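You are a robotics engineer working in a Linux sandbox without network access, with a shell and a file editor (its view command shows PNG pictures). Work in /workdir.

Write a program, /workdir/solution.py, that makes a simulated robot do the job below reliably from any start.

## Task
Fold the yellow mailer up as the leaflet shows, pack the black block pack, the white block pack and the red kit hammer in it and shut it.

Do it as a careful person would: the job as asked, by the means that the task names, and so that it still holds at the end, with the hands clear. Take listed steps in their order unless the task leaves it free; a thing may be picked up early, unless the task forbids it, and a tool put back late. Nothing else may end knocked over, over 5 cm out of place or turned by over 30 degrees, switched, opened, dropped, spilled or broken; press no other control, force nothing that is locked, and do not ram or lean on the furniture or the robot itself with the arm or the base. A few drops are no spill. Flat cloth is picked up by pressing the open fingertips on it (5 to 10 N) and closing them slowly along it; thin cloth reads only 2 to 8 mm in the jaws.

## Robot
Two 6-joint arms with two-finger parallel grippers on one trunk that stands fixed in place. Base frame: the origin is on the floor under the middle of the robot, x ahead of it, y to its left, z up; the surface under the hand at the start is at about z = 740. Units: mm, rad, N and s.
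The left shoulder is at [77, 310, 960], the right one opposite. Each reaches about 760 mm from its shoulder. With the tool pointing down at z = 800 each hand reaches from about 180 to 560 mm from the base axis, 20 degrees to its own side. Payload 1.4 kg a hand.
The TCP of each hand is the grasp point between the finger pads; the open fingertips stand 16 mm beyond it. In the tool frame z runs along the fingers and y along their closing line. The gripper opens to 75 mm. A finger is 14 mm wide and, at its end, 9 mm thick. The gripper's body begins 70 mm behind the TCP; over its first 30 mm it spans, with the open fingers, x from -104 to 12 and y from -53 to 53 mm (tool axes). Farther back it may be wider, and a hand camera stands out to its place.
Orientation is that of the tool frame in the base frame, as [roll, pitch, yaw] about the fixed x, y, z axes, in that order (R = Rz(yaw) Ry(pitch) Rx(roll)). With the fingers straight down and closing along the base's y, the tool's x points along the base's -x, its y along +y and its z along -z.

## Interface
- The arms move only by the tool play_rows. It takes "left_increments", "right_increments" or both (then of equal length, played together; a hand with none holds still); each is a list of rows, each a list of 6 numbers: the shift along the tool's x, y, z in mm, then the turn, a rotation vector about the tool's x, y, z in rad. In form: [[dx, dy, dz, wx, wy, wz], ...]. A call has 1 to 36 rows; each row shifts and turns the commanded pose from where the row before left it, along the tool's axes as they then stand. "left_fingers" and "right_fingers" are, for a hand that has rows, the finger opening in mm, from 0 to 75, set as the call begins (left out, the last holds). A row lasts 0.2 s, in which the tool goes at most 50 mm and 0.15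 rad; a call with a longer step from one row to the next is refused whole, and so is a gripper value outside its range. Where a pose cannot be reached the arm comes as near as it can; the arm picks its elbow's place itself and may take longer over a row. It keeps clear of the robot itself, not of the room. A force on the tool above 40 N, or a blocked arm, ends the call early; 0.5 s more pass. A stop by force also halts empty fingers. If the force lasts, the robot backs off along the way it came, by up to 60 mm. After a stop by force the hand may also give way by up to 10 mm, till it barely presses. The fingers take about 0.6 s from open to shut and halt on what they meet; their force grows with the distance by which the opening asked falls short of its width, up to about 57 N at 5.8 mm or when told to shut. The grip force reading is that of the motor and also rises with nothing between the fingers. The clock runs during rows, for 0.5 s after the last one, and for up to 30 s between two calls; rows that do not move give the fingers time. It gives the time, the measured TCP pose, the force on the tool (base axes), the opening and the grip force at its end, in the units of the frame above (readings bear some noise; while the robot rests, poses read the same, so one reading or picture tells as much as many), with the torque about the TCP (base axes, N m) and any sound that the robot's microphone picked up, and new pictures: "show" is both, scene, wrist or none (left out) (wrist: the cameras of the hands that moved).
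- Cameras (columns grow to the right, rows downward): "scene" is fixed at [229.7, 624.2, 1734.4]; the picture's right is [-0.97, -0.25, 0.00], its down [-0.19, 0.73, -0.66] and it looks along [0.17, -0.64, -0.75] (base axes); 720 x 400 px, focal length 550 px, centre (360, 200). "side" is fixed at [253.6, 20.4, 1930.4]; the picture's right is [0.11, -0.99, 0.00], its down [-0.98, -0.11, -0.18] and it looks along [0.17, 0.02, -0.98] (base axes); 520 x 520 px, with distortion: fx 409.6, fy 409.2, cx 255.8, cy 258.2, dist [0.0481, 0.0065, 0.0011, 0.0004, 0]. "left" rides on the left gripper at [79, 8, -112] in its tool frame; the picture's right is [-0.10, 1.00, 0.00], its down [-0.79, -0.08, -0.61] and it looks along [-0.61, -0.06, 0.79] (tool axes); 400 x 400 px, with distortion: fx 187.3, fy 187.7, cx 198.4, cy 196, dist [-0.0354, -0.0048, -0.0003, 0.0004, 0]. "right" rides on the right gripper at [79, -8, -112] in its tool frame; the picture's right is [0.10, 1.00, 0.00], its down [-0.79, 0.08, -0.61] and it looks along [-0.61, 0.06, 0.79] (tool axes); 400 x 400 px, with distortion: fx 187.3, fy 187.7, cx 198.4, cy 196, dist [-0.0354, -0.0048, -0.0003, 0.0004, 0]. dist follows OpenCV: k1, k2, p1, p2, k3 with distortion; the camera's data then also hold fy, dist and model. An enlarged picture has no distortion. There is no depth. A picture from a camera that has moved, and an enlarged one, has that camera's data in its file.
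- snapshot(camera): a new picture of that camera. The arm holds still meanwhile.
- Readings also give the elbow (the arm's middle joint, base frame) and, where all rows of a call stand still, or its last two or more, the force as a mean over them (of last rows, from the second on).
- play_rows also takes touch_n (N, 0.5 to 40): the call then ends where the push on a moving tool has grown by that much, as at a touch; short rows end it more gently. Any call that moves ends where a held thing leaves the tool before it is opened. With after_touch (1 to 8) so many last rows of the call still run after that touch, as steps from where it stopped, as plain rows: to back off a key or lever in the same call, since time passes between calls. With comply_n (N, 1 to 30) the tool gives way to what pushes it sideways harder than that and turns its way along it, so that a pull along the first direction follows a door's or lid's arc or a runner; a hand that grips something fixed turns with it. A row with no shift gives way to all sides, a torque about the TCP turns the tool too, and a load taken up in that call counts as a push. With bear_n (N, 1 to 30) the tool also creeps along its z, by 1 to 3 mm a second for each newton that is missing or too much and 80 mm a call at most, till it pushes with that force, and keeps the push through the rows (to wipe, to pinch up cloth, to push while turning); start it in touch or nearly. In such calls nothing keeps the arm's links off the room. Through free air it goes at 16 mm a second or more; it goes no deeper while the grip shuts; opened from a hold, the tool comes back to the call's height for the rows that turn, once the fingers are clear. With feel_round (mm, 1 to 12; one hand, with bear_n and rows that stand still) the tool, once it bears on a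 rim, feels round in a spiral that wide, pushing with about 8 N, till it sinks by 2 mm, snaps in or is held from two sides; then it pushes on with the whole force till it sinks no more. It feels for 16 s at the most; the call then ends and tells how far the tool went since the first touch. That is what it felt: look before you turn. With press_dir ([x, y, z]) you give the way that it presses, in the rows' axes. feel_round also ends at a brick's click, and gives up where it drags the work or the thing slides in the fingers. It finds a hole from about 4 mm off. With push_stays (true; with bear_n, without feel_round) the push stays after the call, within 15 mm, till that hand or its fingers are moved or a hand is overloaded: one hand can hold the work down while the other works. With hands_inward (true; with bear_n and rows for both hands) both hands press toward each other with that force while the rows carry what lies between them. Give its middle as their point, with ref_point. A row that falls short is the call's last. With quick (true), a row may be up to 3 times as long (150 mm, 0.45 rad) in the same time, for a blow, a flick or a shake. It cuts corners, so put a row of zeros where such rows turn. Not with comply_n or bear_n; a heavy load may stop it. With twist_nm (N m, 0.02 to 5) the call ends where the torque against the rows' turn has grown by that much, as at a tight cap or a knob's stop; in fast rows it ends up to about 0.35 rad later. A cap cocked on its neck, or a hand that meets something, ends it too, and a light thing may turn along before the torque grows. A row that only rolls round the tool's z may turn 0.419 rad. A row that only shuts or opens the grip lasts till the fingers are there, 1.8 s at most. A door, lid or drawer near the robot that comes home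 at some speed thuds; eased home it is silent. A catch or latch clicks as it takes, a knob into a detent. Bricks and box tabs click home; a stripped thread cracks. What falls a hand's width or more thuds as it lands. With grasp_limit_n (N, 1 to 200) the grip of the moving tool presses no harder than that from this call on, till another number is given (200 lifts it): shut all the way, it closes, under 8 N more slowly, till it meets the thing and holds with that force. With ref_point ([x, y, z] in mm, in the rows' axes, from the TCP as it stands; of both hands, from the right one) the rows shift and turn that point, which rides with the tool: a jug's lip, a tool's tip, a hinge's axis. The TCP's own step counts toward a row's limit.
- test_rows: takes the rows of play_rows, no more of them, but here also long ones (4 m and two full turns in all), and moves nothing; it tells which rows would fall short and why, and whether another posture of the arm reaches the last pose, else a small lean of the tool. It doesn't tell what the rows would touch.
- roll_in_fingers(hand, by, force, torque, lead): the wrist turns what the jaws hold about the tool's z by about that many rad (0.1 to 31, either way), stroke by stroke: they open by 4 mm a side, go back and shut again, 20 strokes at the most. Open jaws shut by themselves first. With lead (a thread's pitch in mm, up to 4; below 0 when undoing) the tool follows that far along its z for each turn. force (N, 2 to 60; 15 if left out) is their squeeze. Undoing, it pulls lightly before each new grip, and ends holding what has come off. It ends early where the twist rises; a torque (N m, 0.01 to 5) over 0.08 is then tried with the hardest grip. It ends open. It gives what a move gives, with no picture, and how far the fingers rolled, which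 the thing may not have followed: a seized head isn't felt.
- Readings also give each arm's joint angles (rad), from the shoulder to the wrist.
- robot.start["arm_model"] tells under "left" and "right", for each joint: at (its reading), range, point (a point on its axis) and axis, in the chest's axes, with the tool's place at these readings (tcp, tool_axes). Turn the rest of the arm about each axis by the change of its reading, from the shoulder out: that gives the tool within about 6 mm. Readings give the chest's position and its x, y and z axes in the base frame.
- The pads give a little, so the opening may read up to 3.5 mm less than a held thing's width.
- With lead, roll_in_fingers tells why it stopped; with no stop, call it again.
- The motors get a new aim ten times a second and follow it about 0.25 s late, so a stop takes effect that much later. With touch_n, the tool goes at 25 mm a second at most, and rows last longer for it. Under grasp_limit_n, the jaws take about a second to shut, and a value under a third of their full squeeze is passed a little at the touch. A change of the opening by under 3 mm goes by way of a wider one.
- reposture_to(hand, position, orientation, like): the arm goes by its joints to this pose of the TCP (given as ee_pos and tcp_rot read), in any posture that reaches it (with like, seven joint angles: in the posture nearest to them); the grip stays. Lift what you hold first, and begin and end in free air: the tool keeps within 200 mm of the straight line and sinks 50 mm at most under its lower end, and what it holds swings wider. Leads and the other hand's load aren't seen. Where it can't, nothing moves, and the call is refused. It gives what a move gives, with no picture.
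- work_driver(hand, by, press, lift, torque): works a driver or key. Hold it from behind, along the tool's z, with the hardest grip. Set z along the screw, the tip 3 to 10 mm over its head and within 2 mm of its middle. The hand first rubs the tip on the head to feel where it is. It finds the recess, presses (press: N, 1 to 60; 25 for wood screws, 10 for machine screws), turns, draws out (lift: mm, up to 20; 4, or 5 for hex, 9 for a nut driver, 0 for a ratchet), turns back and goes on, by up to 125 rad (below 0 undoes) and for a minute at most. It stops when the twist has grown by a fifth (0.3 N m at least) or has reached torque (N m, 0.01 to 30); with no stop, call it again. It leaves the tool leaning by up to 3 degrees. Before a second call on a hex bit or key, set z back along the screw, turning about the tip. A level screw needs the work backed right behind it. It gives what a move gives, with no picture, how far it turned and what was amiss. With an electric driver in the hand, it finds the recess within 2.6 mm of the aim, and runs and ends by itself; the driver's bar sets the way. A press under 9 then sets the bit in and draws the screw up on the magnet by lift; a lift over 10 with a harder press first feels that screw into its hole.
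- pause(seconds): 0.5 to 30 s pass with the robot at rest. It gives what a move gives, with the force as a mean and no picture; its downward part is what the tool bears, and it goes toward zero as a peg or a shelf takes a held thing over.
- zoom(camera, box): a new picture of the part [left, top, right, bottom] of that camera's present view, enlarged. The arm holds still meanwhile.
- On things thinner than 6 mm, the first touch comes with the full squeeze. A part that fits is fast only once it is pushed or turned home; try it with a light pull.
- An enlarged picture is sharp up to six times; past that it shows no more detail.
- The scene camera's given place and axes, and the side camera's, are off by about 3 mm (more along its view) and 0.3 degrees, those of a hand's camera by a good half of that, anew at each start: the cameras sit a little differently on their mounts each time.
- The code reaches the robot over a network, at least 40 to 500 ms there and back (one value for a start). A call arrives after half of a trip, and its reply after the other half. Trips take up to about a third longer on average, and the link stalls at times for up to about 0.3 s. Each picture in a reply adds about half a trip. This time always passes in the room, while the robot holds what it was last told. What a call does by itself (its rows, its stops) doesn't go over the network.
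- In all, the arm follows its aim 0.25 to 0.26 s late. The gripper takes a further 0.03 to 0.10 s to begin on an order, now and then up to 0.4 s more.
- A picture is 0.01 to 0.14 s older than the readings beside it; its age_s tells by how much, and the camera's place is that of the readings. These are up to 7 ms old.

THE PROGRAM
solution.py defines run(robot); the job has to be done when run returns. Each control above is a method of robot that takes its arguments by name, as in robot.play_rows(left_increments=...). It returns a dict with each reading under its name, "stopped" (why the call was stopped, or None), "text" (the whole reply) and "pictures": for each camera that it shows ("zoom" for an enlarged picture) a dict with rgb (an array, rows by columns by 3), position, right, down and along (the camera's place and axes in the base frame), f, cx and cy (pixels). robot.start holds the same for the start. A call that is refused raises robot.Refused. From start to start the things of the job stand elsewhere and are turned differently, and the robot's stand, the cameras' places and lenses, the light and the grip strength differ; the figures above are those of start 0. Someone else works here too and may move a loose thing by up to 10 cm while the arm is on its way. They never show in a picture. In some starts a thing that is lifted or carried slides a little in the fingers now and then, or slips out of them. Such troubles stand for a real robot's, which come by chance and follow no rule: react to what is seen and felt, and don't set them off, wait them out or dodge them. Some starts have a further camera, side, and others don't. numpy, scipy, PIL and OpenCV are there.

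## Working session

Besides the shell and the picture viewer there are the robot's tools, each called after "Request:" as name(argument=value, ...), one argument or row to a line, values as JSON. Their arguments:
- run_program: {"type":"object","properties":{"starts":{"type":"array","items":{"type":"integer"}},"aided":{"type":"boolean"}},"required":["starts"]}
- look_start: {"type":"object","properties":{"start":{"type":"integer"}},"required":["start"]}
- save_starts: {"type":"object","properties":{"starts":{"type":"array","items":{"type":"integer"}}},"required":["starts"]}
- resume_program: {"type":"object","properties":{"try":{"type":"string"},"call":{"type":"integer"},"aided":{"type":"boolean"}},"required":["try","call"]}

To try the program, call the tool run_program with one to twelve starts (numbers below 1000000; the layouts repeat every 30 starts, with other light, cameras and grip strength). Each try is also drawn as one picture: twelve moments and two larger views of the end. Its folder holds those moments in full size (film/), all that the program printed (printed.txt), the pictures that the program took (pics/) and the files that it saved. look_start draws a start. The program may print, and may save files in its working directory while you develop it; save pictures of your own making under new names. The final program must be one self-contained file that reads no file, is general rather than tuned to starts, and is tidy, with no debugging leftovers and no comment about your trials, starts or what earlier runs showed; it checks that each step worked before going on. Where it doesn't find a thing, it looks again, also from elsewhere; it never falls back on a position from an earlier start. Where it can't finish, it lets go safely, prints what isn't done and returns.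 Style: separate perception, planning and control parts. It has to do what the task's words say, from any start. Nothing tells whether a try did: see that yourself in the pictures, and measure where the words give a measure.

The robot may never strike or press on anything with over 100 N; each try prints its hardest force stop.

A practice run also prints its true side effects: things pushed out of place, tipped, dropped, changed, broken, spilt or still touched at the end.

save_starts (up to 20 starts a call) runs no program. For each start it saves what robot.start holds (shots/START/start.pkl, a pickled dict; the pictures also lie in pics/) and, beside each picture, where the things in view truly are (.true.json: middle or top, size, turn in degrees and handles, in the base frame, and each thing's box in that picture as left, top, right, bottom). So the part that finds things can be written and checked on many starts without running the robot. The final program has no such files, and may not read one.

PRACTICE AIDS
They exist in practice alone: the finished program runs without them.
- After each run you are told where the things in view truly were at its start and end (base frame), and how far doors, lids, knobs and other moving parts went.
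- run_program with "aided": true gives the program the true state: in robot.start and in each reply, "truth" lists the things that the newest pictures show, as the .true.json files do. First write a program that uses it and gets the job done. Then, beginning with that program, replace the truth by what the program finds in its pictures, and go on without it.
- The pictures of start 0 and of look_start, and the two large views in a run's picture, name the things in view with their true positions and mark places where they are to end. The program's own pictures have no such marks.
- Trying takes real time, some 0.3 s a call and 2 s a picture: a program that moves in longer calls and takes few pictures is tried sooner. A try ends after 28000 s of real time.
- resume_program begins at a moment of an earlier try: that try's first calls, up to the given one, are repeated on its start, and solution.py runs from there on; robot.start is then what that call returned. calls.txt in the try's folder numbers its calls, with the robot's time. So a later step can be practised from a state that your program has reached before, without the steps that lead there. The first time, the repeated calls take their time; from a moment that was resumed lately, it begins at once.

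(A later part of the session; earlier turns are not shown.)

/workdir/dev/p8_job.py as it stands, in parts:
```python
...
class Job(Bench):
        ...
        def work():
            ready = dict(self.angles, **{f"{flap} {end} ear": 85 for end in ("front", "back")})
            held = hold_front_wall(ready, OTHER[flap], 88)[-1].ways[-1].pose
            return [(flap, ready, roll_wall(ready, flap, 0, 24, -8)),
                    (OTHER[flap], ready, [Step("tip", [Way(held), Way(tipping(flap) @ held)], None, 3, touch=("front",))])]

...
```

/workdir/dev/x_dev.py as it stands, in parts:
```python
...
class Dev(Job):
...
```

```bash
cd /workdir/dev && cat p0_geometry.py p3_things.py mock.py mocks.sh mk.sh
```

```text
from contextlib import suppress
from copy import copy
from functools import lru_cache, partial
from itertools import islice

import cv2
import numpy as np
from scipy.linalg import block_diag
from scipy.spatial.distance import cdist
from scipy.spatial.transform import Rotation

# ---------------------------------------------------------------- geometry

HANDS = ("left", "right")
SIGN = {"left": 1, "right": -1}
DOWN = np.diag([-1.0, 1.0, -1.0])
UP = np.array([0.0, 0.0, 1.0])


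def unit(v):
    v = np.asarray(v, float)
    return v / np.linalg.norm(v)


def turn(axis, degrees):
    """Rotation matrix about an axis."""
    return cv2.Rodrigues(unit(axis) * np.radians(degrees))[0]


def rot_x(degrees):
    return turn((1, 0, 0), degrees)


def rot_y(degrees):
    return turn((0, 1, 0), degrees)


def rot_z(degrees):
    return turn((0, 0, 1), degrees)


def rotvec(matrix):
    return Rotation.from_matrix(matrix[:3, :3]).as_rotvec()


def frame(rotation=np.eye(3), origin=(0, 0, 0)):
    pose = np.eye(4)
    pose[:3, :3] = rotation
    pose[:3, 3] = origin
    return pose


def inverse(pose):
    return frame(pose[:3, :3].T, -pose[:3, :3].T @ pose[:3, 3])


def apply(pose, points):
    return np.asarray(points, float) @ pose[:3, :3].T + pose[:3, 3]


def hinge(point, axis, degrees):
    """Rigid turn about a line."""
    rotation = turn(axis, degrees)
    return frame(rotation, np.asarray(point, float) - rotation @ point)


def nudge(values):
    """Small pose change from a shift (mm) and a rotation vector (degrees)."""
    return frame(cv2.Rodrigues(np.radians(np.array(values[3:6], float)))[0], values[:3])


def twist(before, after):
    """The small motion between two poses, as the shift of the base's origin and a rotation vector."""
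    change = after @ inverse(before) - np.eye(4)
    return np.r_[change[:3, 3], change[2, 1], change[0, 2], change[1, 0]]


def shifted(pose, shift):
    return frame(origin=shift) @ pose


def backed(pose, distance):
    return pose @ frame(origin=(0, 0, -distance))


def blend(a, b, share):
    step = cv2.Rodrigues(rotvec(a[:3, :3].T @ b[:3, :3]) * share)[0]
    return frame(a[:3, :3] @ step, a[:3, 3] + share * (b[:3, 3] - a[:3, 3]))


def gap(a, b):
    """Distance (mm) and angle (degrees) between two poses."""
    cosine = (np.trace(a[:3, :3].T @ b[:3, :3]) - 1) / 2
    return np.linalg.norm(a[:3, 3] - b[:3, 3]), np.degrees(np.arccos(np.clip(cosine, -1, 1)))


def wrench(force=(0, 0, 0), point=(0, 0, 0), moment=(0, 0, 0)):
    """A force (N) at a point and a moment (N mm), as force and moment about the origin."""
    return np.r_[force, np.cross(point, force) + moment].astype(float)


def move_wrench(pose, load):
    return wrench(pose[:3, :3] @ load[:3], pose[:3, 3], pose[:3, :3] @ load[3:])


def pointing(z, x):
    """The rotation whose z axis is `z` and whose x axis is nearest to `x`."""
    z = unit(z)
    y = unit(np.cross(z, x))
    return np.array([np.cross(y, z), y, z]).T


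def heading(pose):
    return np.degrees(np.arctan2(pose[1, 0], pose[0, 0]))


def sin(degrees):
    return np.sin(np.radians(degrees))


def cos(degrees):
    return np.cos(np.radians(degrees))


def wrap(degrees):
    return (degrees + 180) % 360 - 180


# ---------------------------------------------------------------- arm model

JOINT_POINTS = np.array([[60, 0, -41], [80, 0, 0], [80, 0, 264], [325, 0, 324], [364.5, 0, 250], [325, 0, 214.7]])
JOINT_AXES = np.array([[0, 0, 1], [0, 1, 0], [0, 1, 0], [0, 1, 0], [1, 0, 0], [0, 0, 1]], float)
JOINT_TWISTS = np.array([frame(np.cross(np.eye(3), axis), np.cross(point, axis)) - np.diag([0, 0, 0, 1])
                         for point, axis in zip(JOINT_POINTS, JOINT_AXES)])
JOINT_LOW = np.array([-148, -88, -88, -178, -88, -118.0])
JOINT_HIGH = np.array([148, 118, 85, -2, 88, 118.0])
JOINT_STIFFNESS = np.array([80, 80, 80, 10, 10, 10.0])
TIP = frame(origin=(0, 0, 16))
TIP_AT_REST = frame(DOWN, (281, 0, 83.7)) @ TIP


def read_joints(reply, hand):
    """Joint angles in degrees, counted alike for both arms from the model's rest posture."""
    angles = np.degrees(reply[hand + "_joint angles"])[[0, 1, 3, 4, 5, 6]] - [0, 0, 90, 90, 90, 0]
    return angles * [-SIGN[hand], 1, 1, 1, SIGN[hand], SIGN[hand]]


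def read_tip(reply, hand):
    """Pose of the fingertips' middle as the motors give it."""
    rotation = Rotation.from_euler("xyz", reply[hand + "_tcp_rot"]).as_matrix()
    return frame(rotation, reply[hand + "_ee_pos"]) @ TIP


def link_frames(hand, joints):
    """The pose of each link, for one set of joint angles or many."""
    pose, frames = frame(origin=(0, 300 * SIGN[hand], 960)), []
    for twist, angle in zip(JOINT_TWISTS, np.radians(joints).T):
        angle = angle[..., None, None]
        pose = pose @ (np.eye(4) + np.sin(angle) * twist + (1 - np.cos(angle)) * twist @ twist)
        frames.append(pose)
    return frames


def forward(hand, joints):
    return link_frames(hand, joints)[-1] @ TIP_AT_REST


def joint_torques(hand, joints, load):
    """What each motor bears (N m) for a load: force (N) and its moment about the base's origin (N mm)."""
    frames = np.stack(link_frames(hand, joints), -3)[..., :3, :]
    axes = (frames[..., :3] @ JOINT_AXES[..., None])[..., 0]
    points = (frames[..., :3] @ JOINT_POINTS[..., None])[..., 0] + frames[..., 3]
    return (axes * (load[..., None, 3:] - np.cross(points, load[..., None, :3]))).sum(-1) / 1000


def joint_bends(hand, joints, load):
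    """How far (degrees) each joint gives way under a load."""
    return np.degrees(joint_torques(hand, joints, load) / JOINT_STIFFNESS)


def compliance(hand, joints):
    """How far (mm) the fingertips give way for each newton on them, as a matrix."""
    levers = np.array([joint_torques(hand, joints, wrench(axis, forward(hand, joints)[:3, 3])) for axis in np.eye(3)])
    return 1000 * levers / JOINT_STIFFNESS @ levers.T


def solve_joints(hand, tip):
    """Closed-form joint angles for one or many fingertip poses, and the reach (mm) that the arm has to spare."""
    wrist = tip[..., :3, :] @ (-44, 0, -182.3, 1) - (60, 300 * SIGN[hand], 960)
    base = np.arctan2(wrist[..., 1], wrist[..., 0])
    r = tip[..., :3, :3] @ DOWN
    c, s = np.cos(base)[..., None], np.sin(base)[..., None]
    ahead, aside = c * r[..., 0, :] + s * r[..., 1, :], c * r[..., 1, :] - s * r[..., 0, :]
    pitch = np.arctan2(ahead[..., 2], r[..., 2, 2])
    yaw = -np.arcsin(np.clip(aside[..., 2], -1, 1))
    roll = np.arctan2(aside[..., 0], aside[..., 1])
    out = np.hypot(wrist[..., 0], wrist[..., 1]) - 20 + 74 * np.sin(pitch)
    up = wrist[..., 2] + 74 * np.cos(pitch)
    upper, lower, span = 264.0, np.hypot(245, 60), np.hypot(out, up)
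    bend = np.arccos(np.clip((span ** 2 - upper ** 2 - lower ** 2) / (2 * upper * lower), -1, 1))
    shoulder = np.arctan2(out, up) - np.arctan2(lower * np.sin(bend), upper + lower * np.cos(bend))
    elbow = bend - np.arctan2(245, 60)
    joints = np.degrees(np.stack([base, shoulder, elbow, pitch - shoulder - elbow, yaw, roll], -1))
    return joints, upper + lower - span


def reach_margin(hand, tip):
    """Room left to the nearest joint limit (degrees) or to the stretched arm (mm)."""
    joints, spare = solve_joints(hand, tip)
    return np.minimum(spare, np.minimum(joints - JOINT_LOW, JOINT_HIGH - joints).min(-1))


class ArmErrors:
    """How an arm differs from what its motors tell: the joints' zeros, the seat of its base, that of its camera."""

    SPREAD = np.r_[0.7, 1, 1, 2, 2, 3, 7, 7, 5, 0.6, 0.8, 0.3, 1.5, 2, 3.5, 0.15, 0.15, 0.15]

    def __init__(self, hand, values=np.zeros(18)):
        self.hand, self.values, self.zeros = hand, values, values[:6]
        foot = frame(origin=(60, 300 * SIGN[hand], 920))
        self.seat = foot @ nudge(values[6:12]) @ inverse(foot)

    def true_tip(self, joints):
        return self.seat @ forward(self.hand, joints + self.zeros)

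    def true_camera(self, joints, mount):
        return self.true_tip(joints) @ nudge(self.values[12:]) @ mount

    def motor_joints(self, tip, load=np.zeros(6)):
        """The joint angles to command so that the soft arm truly comes to `tip` and there puts on `load`."""
        joints, _ = solve_joints(self.hand, inverse(self.seat) @ tip)
        return joints + joint_bends(self.hand, joints, load) - self.zeros


def _chain(a, b, count, radius):
    return [(*p, radius) for p in np.linspace(a, b, count)]


ARM_BALLS = {
    1: np.array(_chain((80, 0, 40), (80, 0, 264), 5, 45)),
    2: np.array(_chain((110, 0, 315), (325, 0, 324), 7, 40)),
    3: np.array(_chain((365, 0, 250), (405, 0, 250), 2, 36) + [(365, 0, 295, 34)]),
}
BODY_BALLS = np.array(
    _chain((-44, 0, -112), (-44, 0, -190), 4, 32)
    + [(x, y, -85, 16) for x in (-88, -60, -32, -4) for y in (-32, 0, 32)]
    + _chain((10, 0, -135), (65, 0, -135), 4, 9) + [(88, 0, -134, 19), (-86, 0, -108, 20)])
FINGER_BALLS = np.array(
    [(-3, 4, -2, 4.5), (3, 4, -2, 4.5), (-13, 5, -13, 5), (2, 5, -13, 5), (-23, 6, -24, 6), (-10, 6, -24, 6),
     (2, 6, -24, 6), (-35, 9, -39, 9), (-17, 9, -39, 9), (0, 9, -39, 9), (-52, 12, -59, 12), (-28, 12, -58, 12),
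     (-2, 12, -58, 12), (-72, 13, -71, 12), (-90, 13, -75, 12), (-45, 14, -76, 14), (-4, 14, -76, 14)], float)


def hand_balls(opening):
    """Spheres (x, y, z, radius) that cover a gripper, in the fingertips' frame."""
    finger = FINGER_BALLS + (0, opening / 2, 0, 0)
    return np.vstack([finger, finger * (1, -1, 1, 1), BODY_BALLS])


def moved_balls(pose, balls):
    middles = balls[..., :3] @ np.swapaxes(pose[..., :3, :3], -1, -2) + pose[..., None, :3, 3]
    return np.concatenate([middles, np.broadcast_to(balls[..., 3:], (*middles.shape[:-1], 1))], -1)


def arm_balls(hand, joints, opening):
    """Spheres that cover an arm, the fingers' first, for one set of joint angles or many."""
    frames = link_frames(hand, joints)
    parts = [(frames[-1] @ TIP_AT_REST, hand_balls(opening))] + [(frames[i], b) for i, b in ARM_BALLS.items()]
    return np.concatenate([moved_balls(pose, balls) for pose, balls in parts], -2)


def ball_gap(a, b):
    a, b = a.reshape(-1, 4), b.reshape(-1, 4)
    return (cdist(a[:, :3], b[:, :3]) - a[:, None, 3] - b[None, :, 3]).min()


# ---------------------------------------------------------------- perception: the things on the table

def disc(diameter):
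    size = 2 * int(diameter / 2) + 1
    return cv2.getStructuringElement(cv2.MORPH_ELLIPSE, (size, size))


def closed(image, diameter):
    return cv2.morphologyEx(image.astype(np.float32), cv2.MORPH_CLOSE, disc(diameter))


def opened(image, diameter):
    return cv2.morphologyEx(image.astype(np.float32), cv2.MORPH_OPEN, disc(diameter))


def distance_to(cells):
    return np.clip(cv2.distanceTransform(np.uint8(~cells), cv2.DIST_L2, 5) - 0.5, 0, 999)


def level_grid(low, high, height, cell):
    """Points of a level plane; rows run along x and columns along y."""
    x, y = np.meshgrid(np.arange(low[0], high[0], cell), np.arange(low[1], high[1], cell), indexing="ij")
    return np.dstack([x, y, np.full(x.shape, height)])


def from_above(view, grid):
    """A view's colours on a level grid, and where it sees that grid well."""
    pixels, ray = view.pixels(grid), grid - view.camera[:3, 3]
    steep = -ray[..., 2] > 0.55 * np.linalg.norm(ray, axis=2)
    return sample(view.rgb, pixels) + 1, (sample(view.clear, pixels) > 0.99) & steep


def looks_red(rgb, cell):
    return (rgb[..., 0] > 1.9 * rgb[..., 1]) & (rgb[..., 2] > 0.55 * rgb[..., 1])


def looks_black(rgb, cell):
    """Dark and grey, with yellow print on it."""
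    bright = np.percentile(rgb[..., 1][rgb[..., 1] > 2], 85) if rgb[..., 1].max() > 2 else 255
    dark = (rgb.max(2) < 0.52 * bright) & (rgb[..., 2] > 0.55 * rgb[..., 0])
    yellow = rgb[..., 2] < 0.62 * np.minimum(rgb[..., 0], rgb[..., 1])
    return closed((dark | yellow) * closed(dark, 30 / cell), 6 / cell)


def looks_white(rgb, cell):
    ground = closed(rgb, 12 / cell)
    return (ground[..., 2] > 0.74 * ground[..., 0]) & (ground[..., 2] > 80) & ~looks_red(rgb, cell)


class Item:
    """A thing to pack. Its x axis runs along it; `shape` is made of rectangles (x from, x to, half the width)."""

    def __init__(self, looks, shape, face_height, grip_at):
        self.looks, self.shape, self.face_height, self.grip_at = looks, shape, face_height, grip_at
        self.width = 2 * shape[0][2]
        self.outline = np.array([(x, y, 0) for low, high, half in shape for y in (-half, half)
                                 for x in np.linspace(low, high, int((high - low) / 15) + 2)])

    def beyond(self, yaw, cell):
        """How far (mm) the points of a small grid lie outside the thing's outline."""
        points = level_grid((-80, -80), (80.1, 80.1), 0, cell) @ rot_z(yaw)
        return np.min([np.maximum(abs(points[..., 0] - (low + high) / 2) - (high - low) / 2, abs(points[..., 1]) - half)
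                       for low, high, half in self.shape], 0)

    def evidence(self, rgb, cell):
        return 2.0 * self.looks(rgb, cell)[..., None] - 1

    def pattern(self, yaw, cell):
        """Weights that favour the thing's face and shun a rim around it."""
        beyond = self.beyond(yaw, cell) - 1
        inside = np.clip(0.5 - beyond / cell, 0, 1)
        rim = (1 - inside) * (beyond < 11)
        return (inside / inside.sum() - rim / rim.sum()) / 2

    def find(self, views, ground, low, high):
        """Its pose, if it lies at the height `ground` between two corners, and how well it fits, up to 1."""
        yaws = np.arange(0, 180 * len(self.shape), 5)
        for cell in (2.5, 1):
            grid = level_grid(np.subtract(low, 80), np.add(high, 80), ground + self.face_height, cell)
            votes = [(self.evidence(rgb, cell), seen[..., None]) for rgb, seen in (from_above(view, grid) for view in views)]
            evidence = np.float32(sum(vote * seen for vote, seen in votes) / np.maximum(sum(seen for _, seen in votes), 1))
            found = []
            for yaw in yaws:
                scores = cv2.matchTemplate(evidence, np.float32(self.pattern(yaw, cell)), cv2.TM_CCORR)
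                found.append((scores.max(), yaw, np.unravel_index(scores.argmax(), scores.shape)))
            score, yaw, index = max(found)
            middle = low + cell * np.array(index)
            low, high, yaws = middle - 5, middle + 5, yaw + np.arange(-5, 5.1, 1)
        return frame(rot_z(yaw), (*middle, ground)), score


class PaleItem(Item):
    """A thing that may have the colour of what it lies on, and is known by the shade all round its face."""

    def evidence(self, rgb, cell):
        slope = np.dstack(np.gradient(cv2.GaussianBlur(np.log(rgb[..., 2] + 20), (0, 0), 1 / cell))) / cell
        return np.dstack([super().evidence(rgb, cell), slope / np.sqrt((slope ** 2).sum(2, keepdims=True) + 0.01 ** 2)])

    def pattern(self, yaw, cell):
        inside = np.clip(0.5 - self.beyond(yaw, cell) / 3, 0, 1)
        slope = np.dstack(np.gradient(inside))
        return np.dstack([0.2 * inside / inside.sum(), 0.8 * slope / np.linalg.norm(slope, axis=2).sum()])
< truncated lines 379-409 >
...0)
        self.edge = grid[(ahead & ~taken).sum(1) > 0.6 * ahead.sum(1), 0, 0].min(initial=300)
        taken = opened(taken & (grid[..., 0] > self.edge + 15), 3) > 0
        behind = taken & (grid[..., 0] > place[0, 3] + 250) & (abs(grid[..., 1] - place[1, 3] + 70) < 150)
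        self.back = grid[behind.sum(1) * self.CELL > 150, 0, 0].min(initial=900)
        beside = (grid[..., 1] > place[1, 3] + 400) & (shown > 0)
        self.layers = [(height, self.CELL * (distance_to(cells) - distance_to(~cells)))
                       for height, cells in ((27, taken), (65, opened(taken & (cloth > 0), 7) > 0), (220, opened(taken & beside, 33) > 0))]

    def gap(self, balls):
        """The least room (mm) between these spheres and the clutter."""
        balls = balls.reshape(-1, 4)
        cells = np.clip((balls[:, :2] - self.CORNER) / self.CELL, 0, np.array(self.layers[0][1].shape) - 1)
        gaps = [0.9 * (self.back + 0.4 * (balls[:, 2] - TABLE) - balls[:, 0])]
        for height, distances in self.layers:
            beside, above = sample(distances, cells[None, :, ::-1])[0], balls[:, 2] - TABLE - height
            gaps.append(np.where((beside > 0) & (above > 0), np.hypot(beside, above), np.maximum(beside, above + 2 * np.minimum(above, 0))))
        return (np.min(gaps, 0) - balls[:, 3]).min()
import sys,os,glob,json,pickle,time
os.makedirs('/tmp/mock',exist_ok=True); os.chdir('/tmp/mock')
src=''.join(open(f).read() for f in sorted(glob.glob('/workdir/dev/p[0-9]_*.py')))+open('/workdir/dev/x_dev.py').read()
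open('/tmp/mock/mocked.py','w').write(src); exec(compile(src,'/tmp/mock/mocked.py','exec'))
LOG=sys.stdout
class Fake(DevArms):
    def call(s,control,**k):
        s.n+=1
        if control=='pause': s.reply['time']+=k['seconds']
        if control=='play_rows':
            s.reply['time']+=.7+.2*max(len(k.get(h+'_increments',())) for h in HANDS)
            for h in HANDS:
                if h+'_fingers' in k: s.reply[h+'_width']=k[h+'_fingers']
                for r in k.get(h+'_increments',()): assert np.linalg.norm(r[:3])<50 and np.linalg.norm(r[3:])<.15,('row',r)
                if reach_margin(h,s.command[h])<2: log('   REACH',h,s.n,reach_margin(h,s.command[h]))
        return dict(s.reply,stopped=None,text='')
    def joints(s,h): return solve_joints(h,s.aim(h))[0]
    def play(s,place,**steps):
        steps={h:copy(st) for h,st in steps.items()}; w={h:st.width for h,st in steps.items()}
        for st in steps.values(): st.holds=None
        super().play(place,**steps)
        for h in w:
            if w[h] is not None: s.reply[h+'_width']=w[h]
        if any(st.name=='seat' for st in steps.values()) : s.heard+='click'
        if any(st.name=='press' and st.ways[-1].pose[2,3]>70 for st in steps.values()) : s.heard+='click'
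    def realign(s,h): pass
    def snapshot(s,c): s.reply['time']+=.5
Arms=Fake
class Mock(Dev):
    def save(s,n): pass
    def zoom(s,*a): pass
    def survey(s):
        m=s.T['yellow mailer']; s.sight.place=table_place(*m['centre'][:2],m['yaw']+90)
        s.clutter=Clutter(s.first_views,s.place); 
        for h in HANDS: s.arms.glide(h,[PARK[h]])
        log('start',pl(s.place),s.clutter.edge,s.clutter.back)
    def look(s,hand,count=2):
        a=s.sight.angles
        if s.arms.heard.count('click'): pass
        if s.real_looks:
            for p in telling_views(s.room(hand),s.mounts[hand],s.arms.aim(hand),s.sight.loosened(s.worked).mailer_variance(),count): s.picture_from(hand,p)
        if s.real_looks: log(s.arms.n,'look',hand[0],pl(s.place),' '.join('%s=%.0f'%(short(n),a[n]) for n in s.worked)); s.worked=set()
class R: pass
def mock(k,real=True,last=99,cls=Mock):
    r=R(); r.start=pickle.load(open(f'/workdir/shots/{k}/start.pkl','rb')); d=cls(r); d.real_looks=real
    d.T={t['name']:t for f in glob.glob(f'/workdir/shots/{k}/pics/*.true.json') for t in json.load(open(f))['things']}
    d.recover=lambda t,h:(log('TROUBLE',t),1/0); d.work(0,last); return d
if __name__=='__main__':
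    for k in sys.argv[1:]: log('#### start',k); mock(int(k),len(sys.argv)<3,int(os.environ.get('LAST',99)))
#!/bin/bash
export OMP_NUM_THREADS=1; cd /workdir/dev
python3 mock.py 0 1 2 3 4 5 6 7 8 9 > /tmp/a.txt & python3 mock.py 10 11 12 13 14 15 16 17 18 19 > /tmp/b.txt; wait
cat /tmp/a.txt /tmp/b.txt | grep -v '^==\|^start\|^FAILED Zero' | sed -E 's/ [0-9.]+s$//; s/ \| .*//; s/ +/ /g; s/the arm.s //; s/\.0\)/)/' | awk '/^####/{printf "\n%s:",$3;next} /plan/&&!/\] -/{next} {printf "%s;",$0}' | cut -c1-${1:-420}
#!/bin/bash
cd /workdir; cat dev/p[0-9]_*.py dev/x_dev.py - > solution.py
```

```bash
cd /workdir/dev && sed -n 100,140p p3_things.py; export OMP_NUM_THREADS=1; time python3 mock.py 0 | cut -c1-170
```

```text
    def pattern(self, yaw, cell):
        inside = np.clip(0.5 - self.beyond(yaw, cell) / 3, 0, 1)
        slope = np.dstack(np.gradient(inside))
        return np.dstack([0.2 * inside / inside.sum(), 0.8 * slope / np.linalg.norm(slope, axis=2).sum()])


ITEMS = {
    "black block pack": Item(looks_black, [(-44, 44, 27)], 10, 0),
    "white block pack": PaleItem(looks_white, [(-44, 44, 27)], 17, 0),
    "red kit hammer": Item(looks_red, [(-60, 44, 5), (44, 60, 29)], 8, 16),
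}


class Clutter:
    """What else stands on the table: all that has not the table's colour. Cloth is high, wide things are higher, and the leaflet leans back."""

    CORNER, CELL = np.array([150, -850]), 5

    def __init__(self, views, place):
        grid = level_grid(self.CORNER, (900, 550), TABLE, self.CELL)
        local = apply(inverse(place), grid) * (1, 1, 0)
        off_card = np.min([panel.distance(apply(inverse(panel.flat), local)) for panel in PANELS.values()], 0)
        bare, cloth, shown = np.zeros((3, *off_card.shape))
        for view in views:
            rgb, seen = from_above(view, grid)
            tint = np.log(rgb[..., :2] / rgb[..., 2:])
            around = seen & (grid[..., 0] > place[0, 3] - 100) & (off_card > 15) & (off_card < 45)
            if around.sum() > 150:
                alike = np.linalg.norm(tint - np.median(tint[around], 0), axis=2) < 0.22
                lit = rgb[..., 1] > 0.55 * np.median(rgb[around][:, 1])
                bare += seen * opened(alike & lit | (off_card < 9) | ~seen, 7)
                cloth += seen * (sample(view.card, view.pixels(grid)) - 0.5)
                shown += seen
        taken = (bare <= 0.25 * shown) & (off_card > 9)
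        ahead = (off_card > 9) & (abs(grid[..., 1] - place[1, 3]) < 350)
        self.edge = grid[(ahead & ~taken).sum(1) > 0.6 * ahead.sum(1), 0, 0].min(initial=300)
        taken = opened(taken & (grid[..., 0] > self.edge + 15), 3) > 0
        behind = taken & (grid[..., 0] > place[0, 3] + 250) & (abs(grid[..., 1] - place[1, 3] + 70) < 150)
        self.back = grid[behind.sum(1) * self.CELL > 150, 0, 0].min(initial=900)
        beside = (grid[..., 1] > place[1, 3] + 400) & (shown > 0)
#### start 0
== 0 finding the mailer call 0 t0 cpu0
start (382,-214,-8.0) 260.0 810.0
== 1 bringing the blank into reach call 2 t4 cpu0
  place (335,-255,-8.0) slide 33  0.5s
9 look r (335,-255,-8.0) 
18 look r (335,-255,-8.0) lbe=28
  place (406,-268,27.0) slide 16 0 the arm's softness@span | 2 reach@span 2.8s
31 look l (406,-268,27.0) lbe=49
== 2 folding up the front wall call 31 t78 cpu5
41 look r (406,-268,27.0) F=16
  plan r [29. 15.] 3 reach@over | 4 reach@swing 0.5s
53 look l (406,-268,27.0) F=49
65 look l (406,-268,27.0) F=84
== 3 folding up the back wall call 65 t173 cpu11
88 look l (406,-268,27.0) B=84 lbe=-8 rbe=-22 L=0
== 4 folding the right ears in call 88 t254 cpu14
  place (400,-247,-10.0) slide 37  2.3s
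97 look r (400,-247,-10.0) F=88
105 look r (400,-247,-10.0) rfe=84
  plan r [100.  42.  90. 118.  68.  90.] 0 right back ear@over | 3 reach@over 1.8s
113 look r (400,-247,-10.0) rbe=84
== 5 folding the left ears in call 113 t346 cpu21
  place (400,-247,-10.0) slide 26  2.1s
124 look l (400,-247,-10.0) 
132 look l (400,-247,-10.0) lfe=84
  plan l [106.  45.  80. 116.  69.  90.] 3 left back ear@over | 5 left back ear@push 2.7s
140 look l (400,-247,-10.0) lbe=84
== 6 rolling the left wall into its slots call 140 t438 cpu28
162 look l (400,-247,-10.0) lt=90 li=90 lo=90
  place (400,-150,-10.0) slide 32  0.9s
165 look l (400,-150,-10.0) 
175 look l (400,-150,-10.0) B=86 L=0 lw=0
== 7 rolling the right wall into its slots call 175 t532 cpu33
  place (400,-150,-10.0) slide 61  0.9s
186 look r (400,-150,-10.0) 
208 look r (400,-150,-10.0) rt=90 ri=90 ro=90
218 look r (400,-150,-10.0) B=86 L=0 rw=0
== 8 packing the black block pack call 218 t634 cpu36
== 9 packing the white block pack call 218 t634 cpu36
== 10 packing the red kit hammer call 218 t634 cpu36
== 11 folding the lid's wings and tuck call 218 t634 cpu36
  place (396,-66,-7.0) slide 17 1 tuck@squeeze | 2 right wing@over 1.4s
221 look r (396,-66,-7.0) 
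  plan r [67.  1.] 2 reach@over | 2 lid@squeeze 1.0s
229 look r (396,-66,-7.0) rw=95
  place (400,-90,0.0) slide 19 1 tuck@squeeze | 2 left wing@over 0.5s
241 look l (400,-90,-0.0) 
249 look l (400,-90,-0.0) lw=95
261 look l (400,-90,-0.0) T=50
== 12 shutting the lid call 261 t765 cpu43
267 look l (395,-95,-0.0) 
290 look l (395,-95,-0.0) B=90 L=68 T=114
297 look l (395,-95,-0.0) T=90
== end call 297 t859 cpu45
real	0m49.124s
user	0m46.301s
sys	0m1.249s
```

```bash
cd /workdir/dev && ./mk.sh <<'E'
def run(robot):
    d=Dev(robot); d.verbose=2; d.work(0,12)
E
```

```text
(no output)
```

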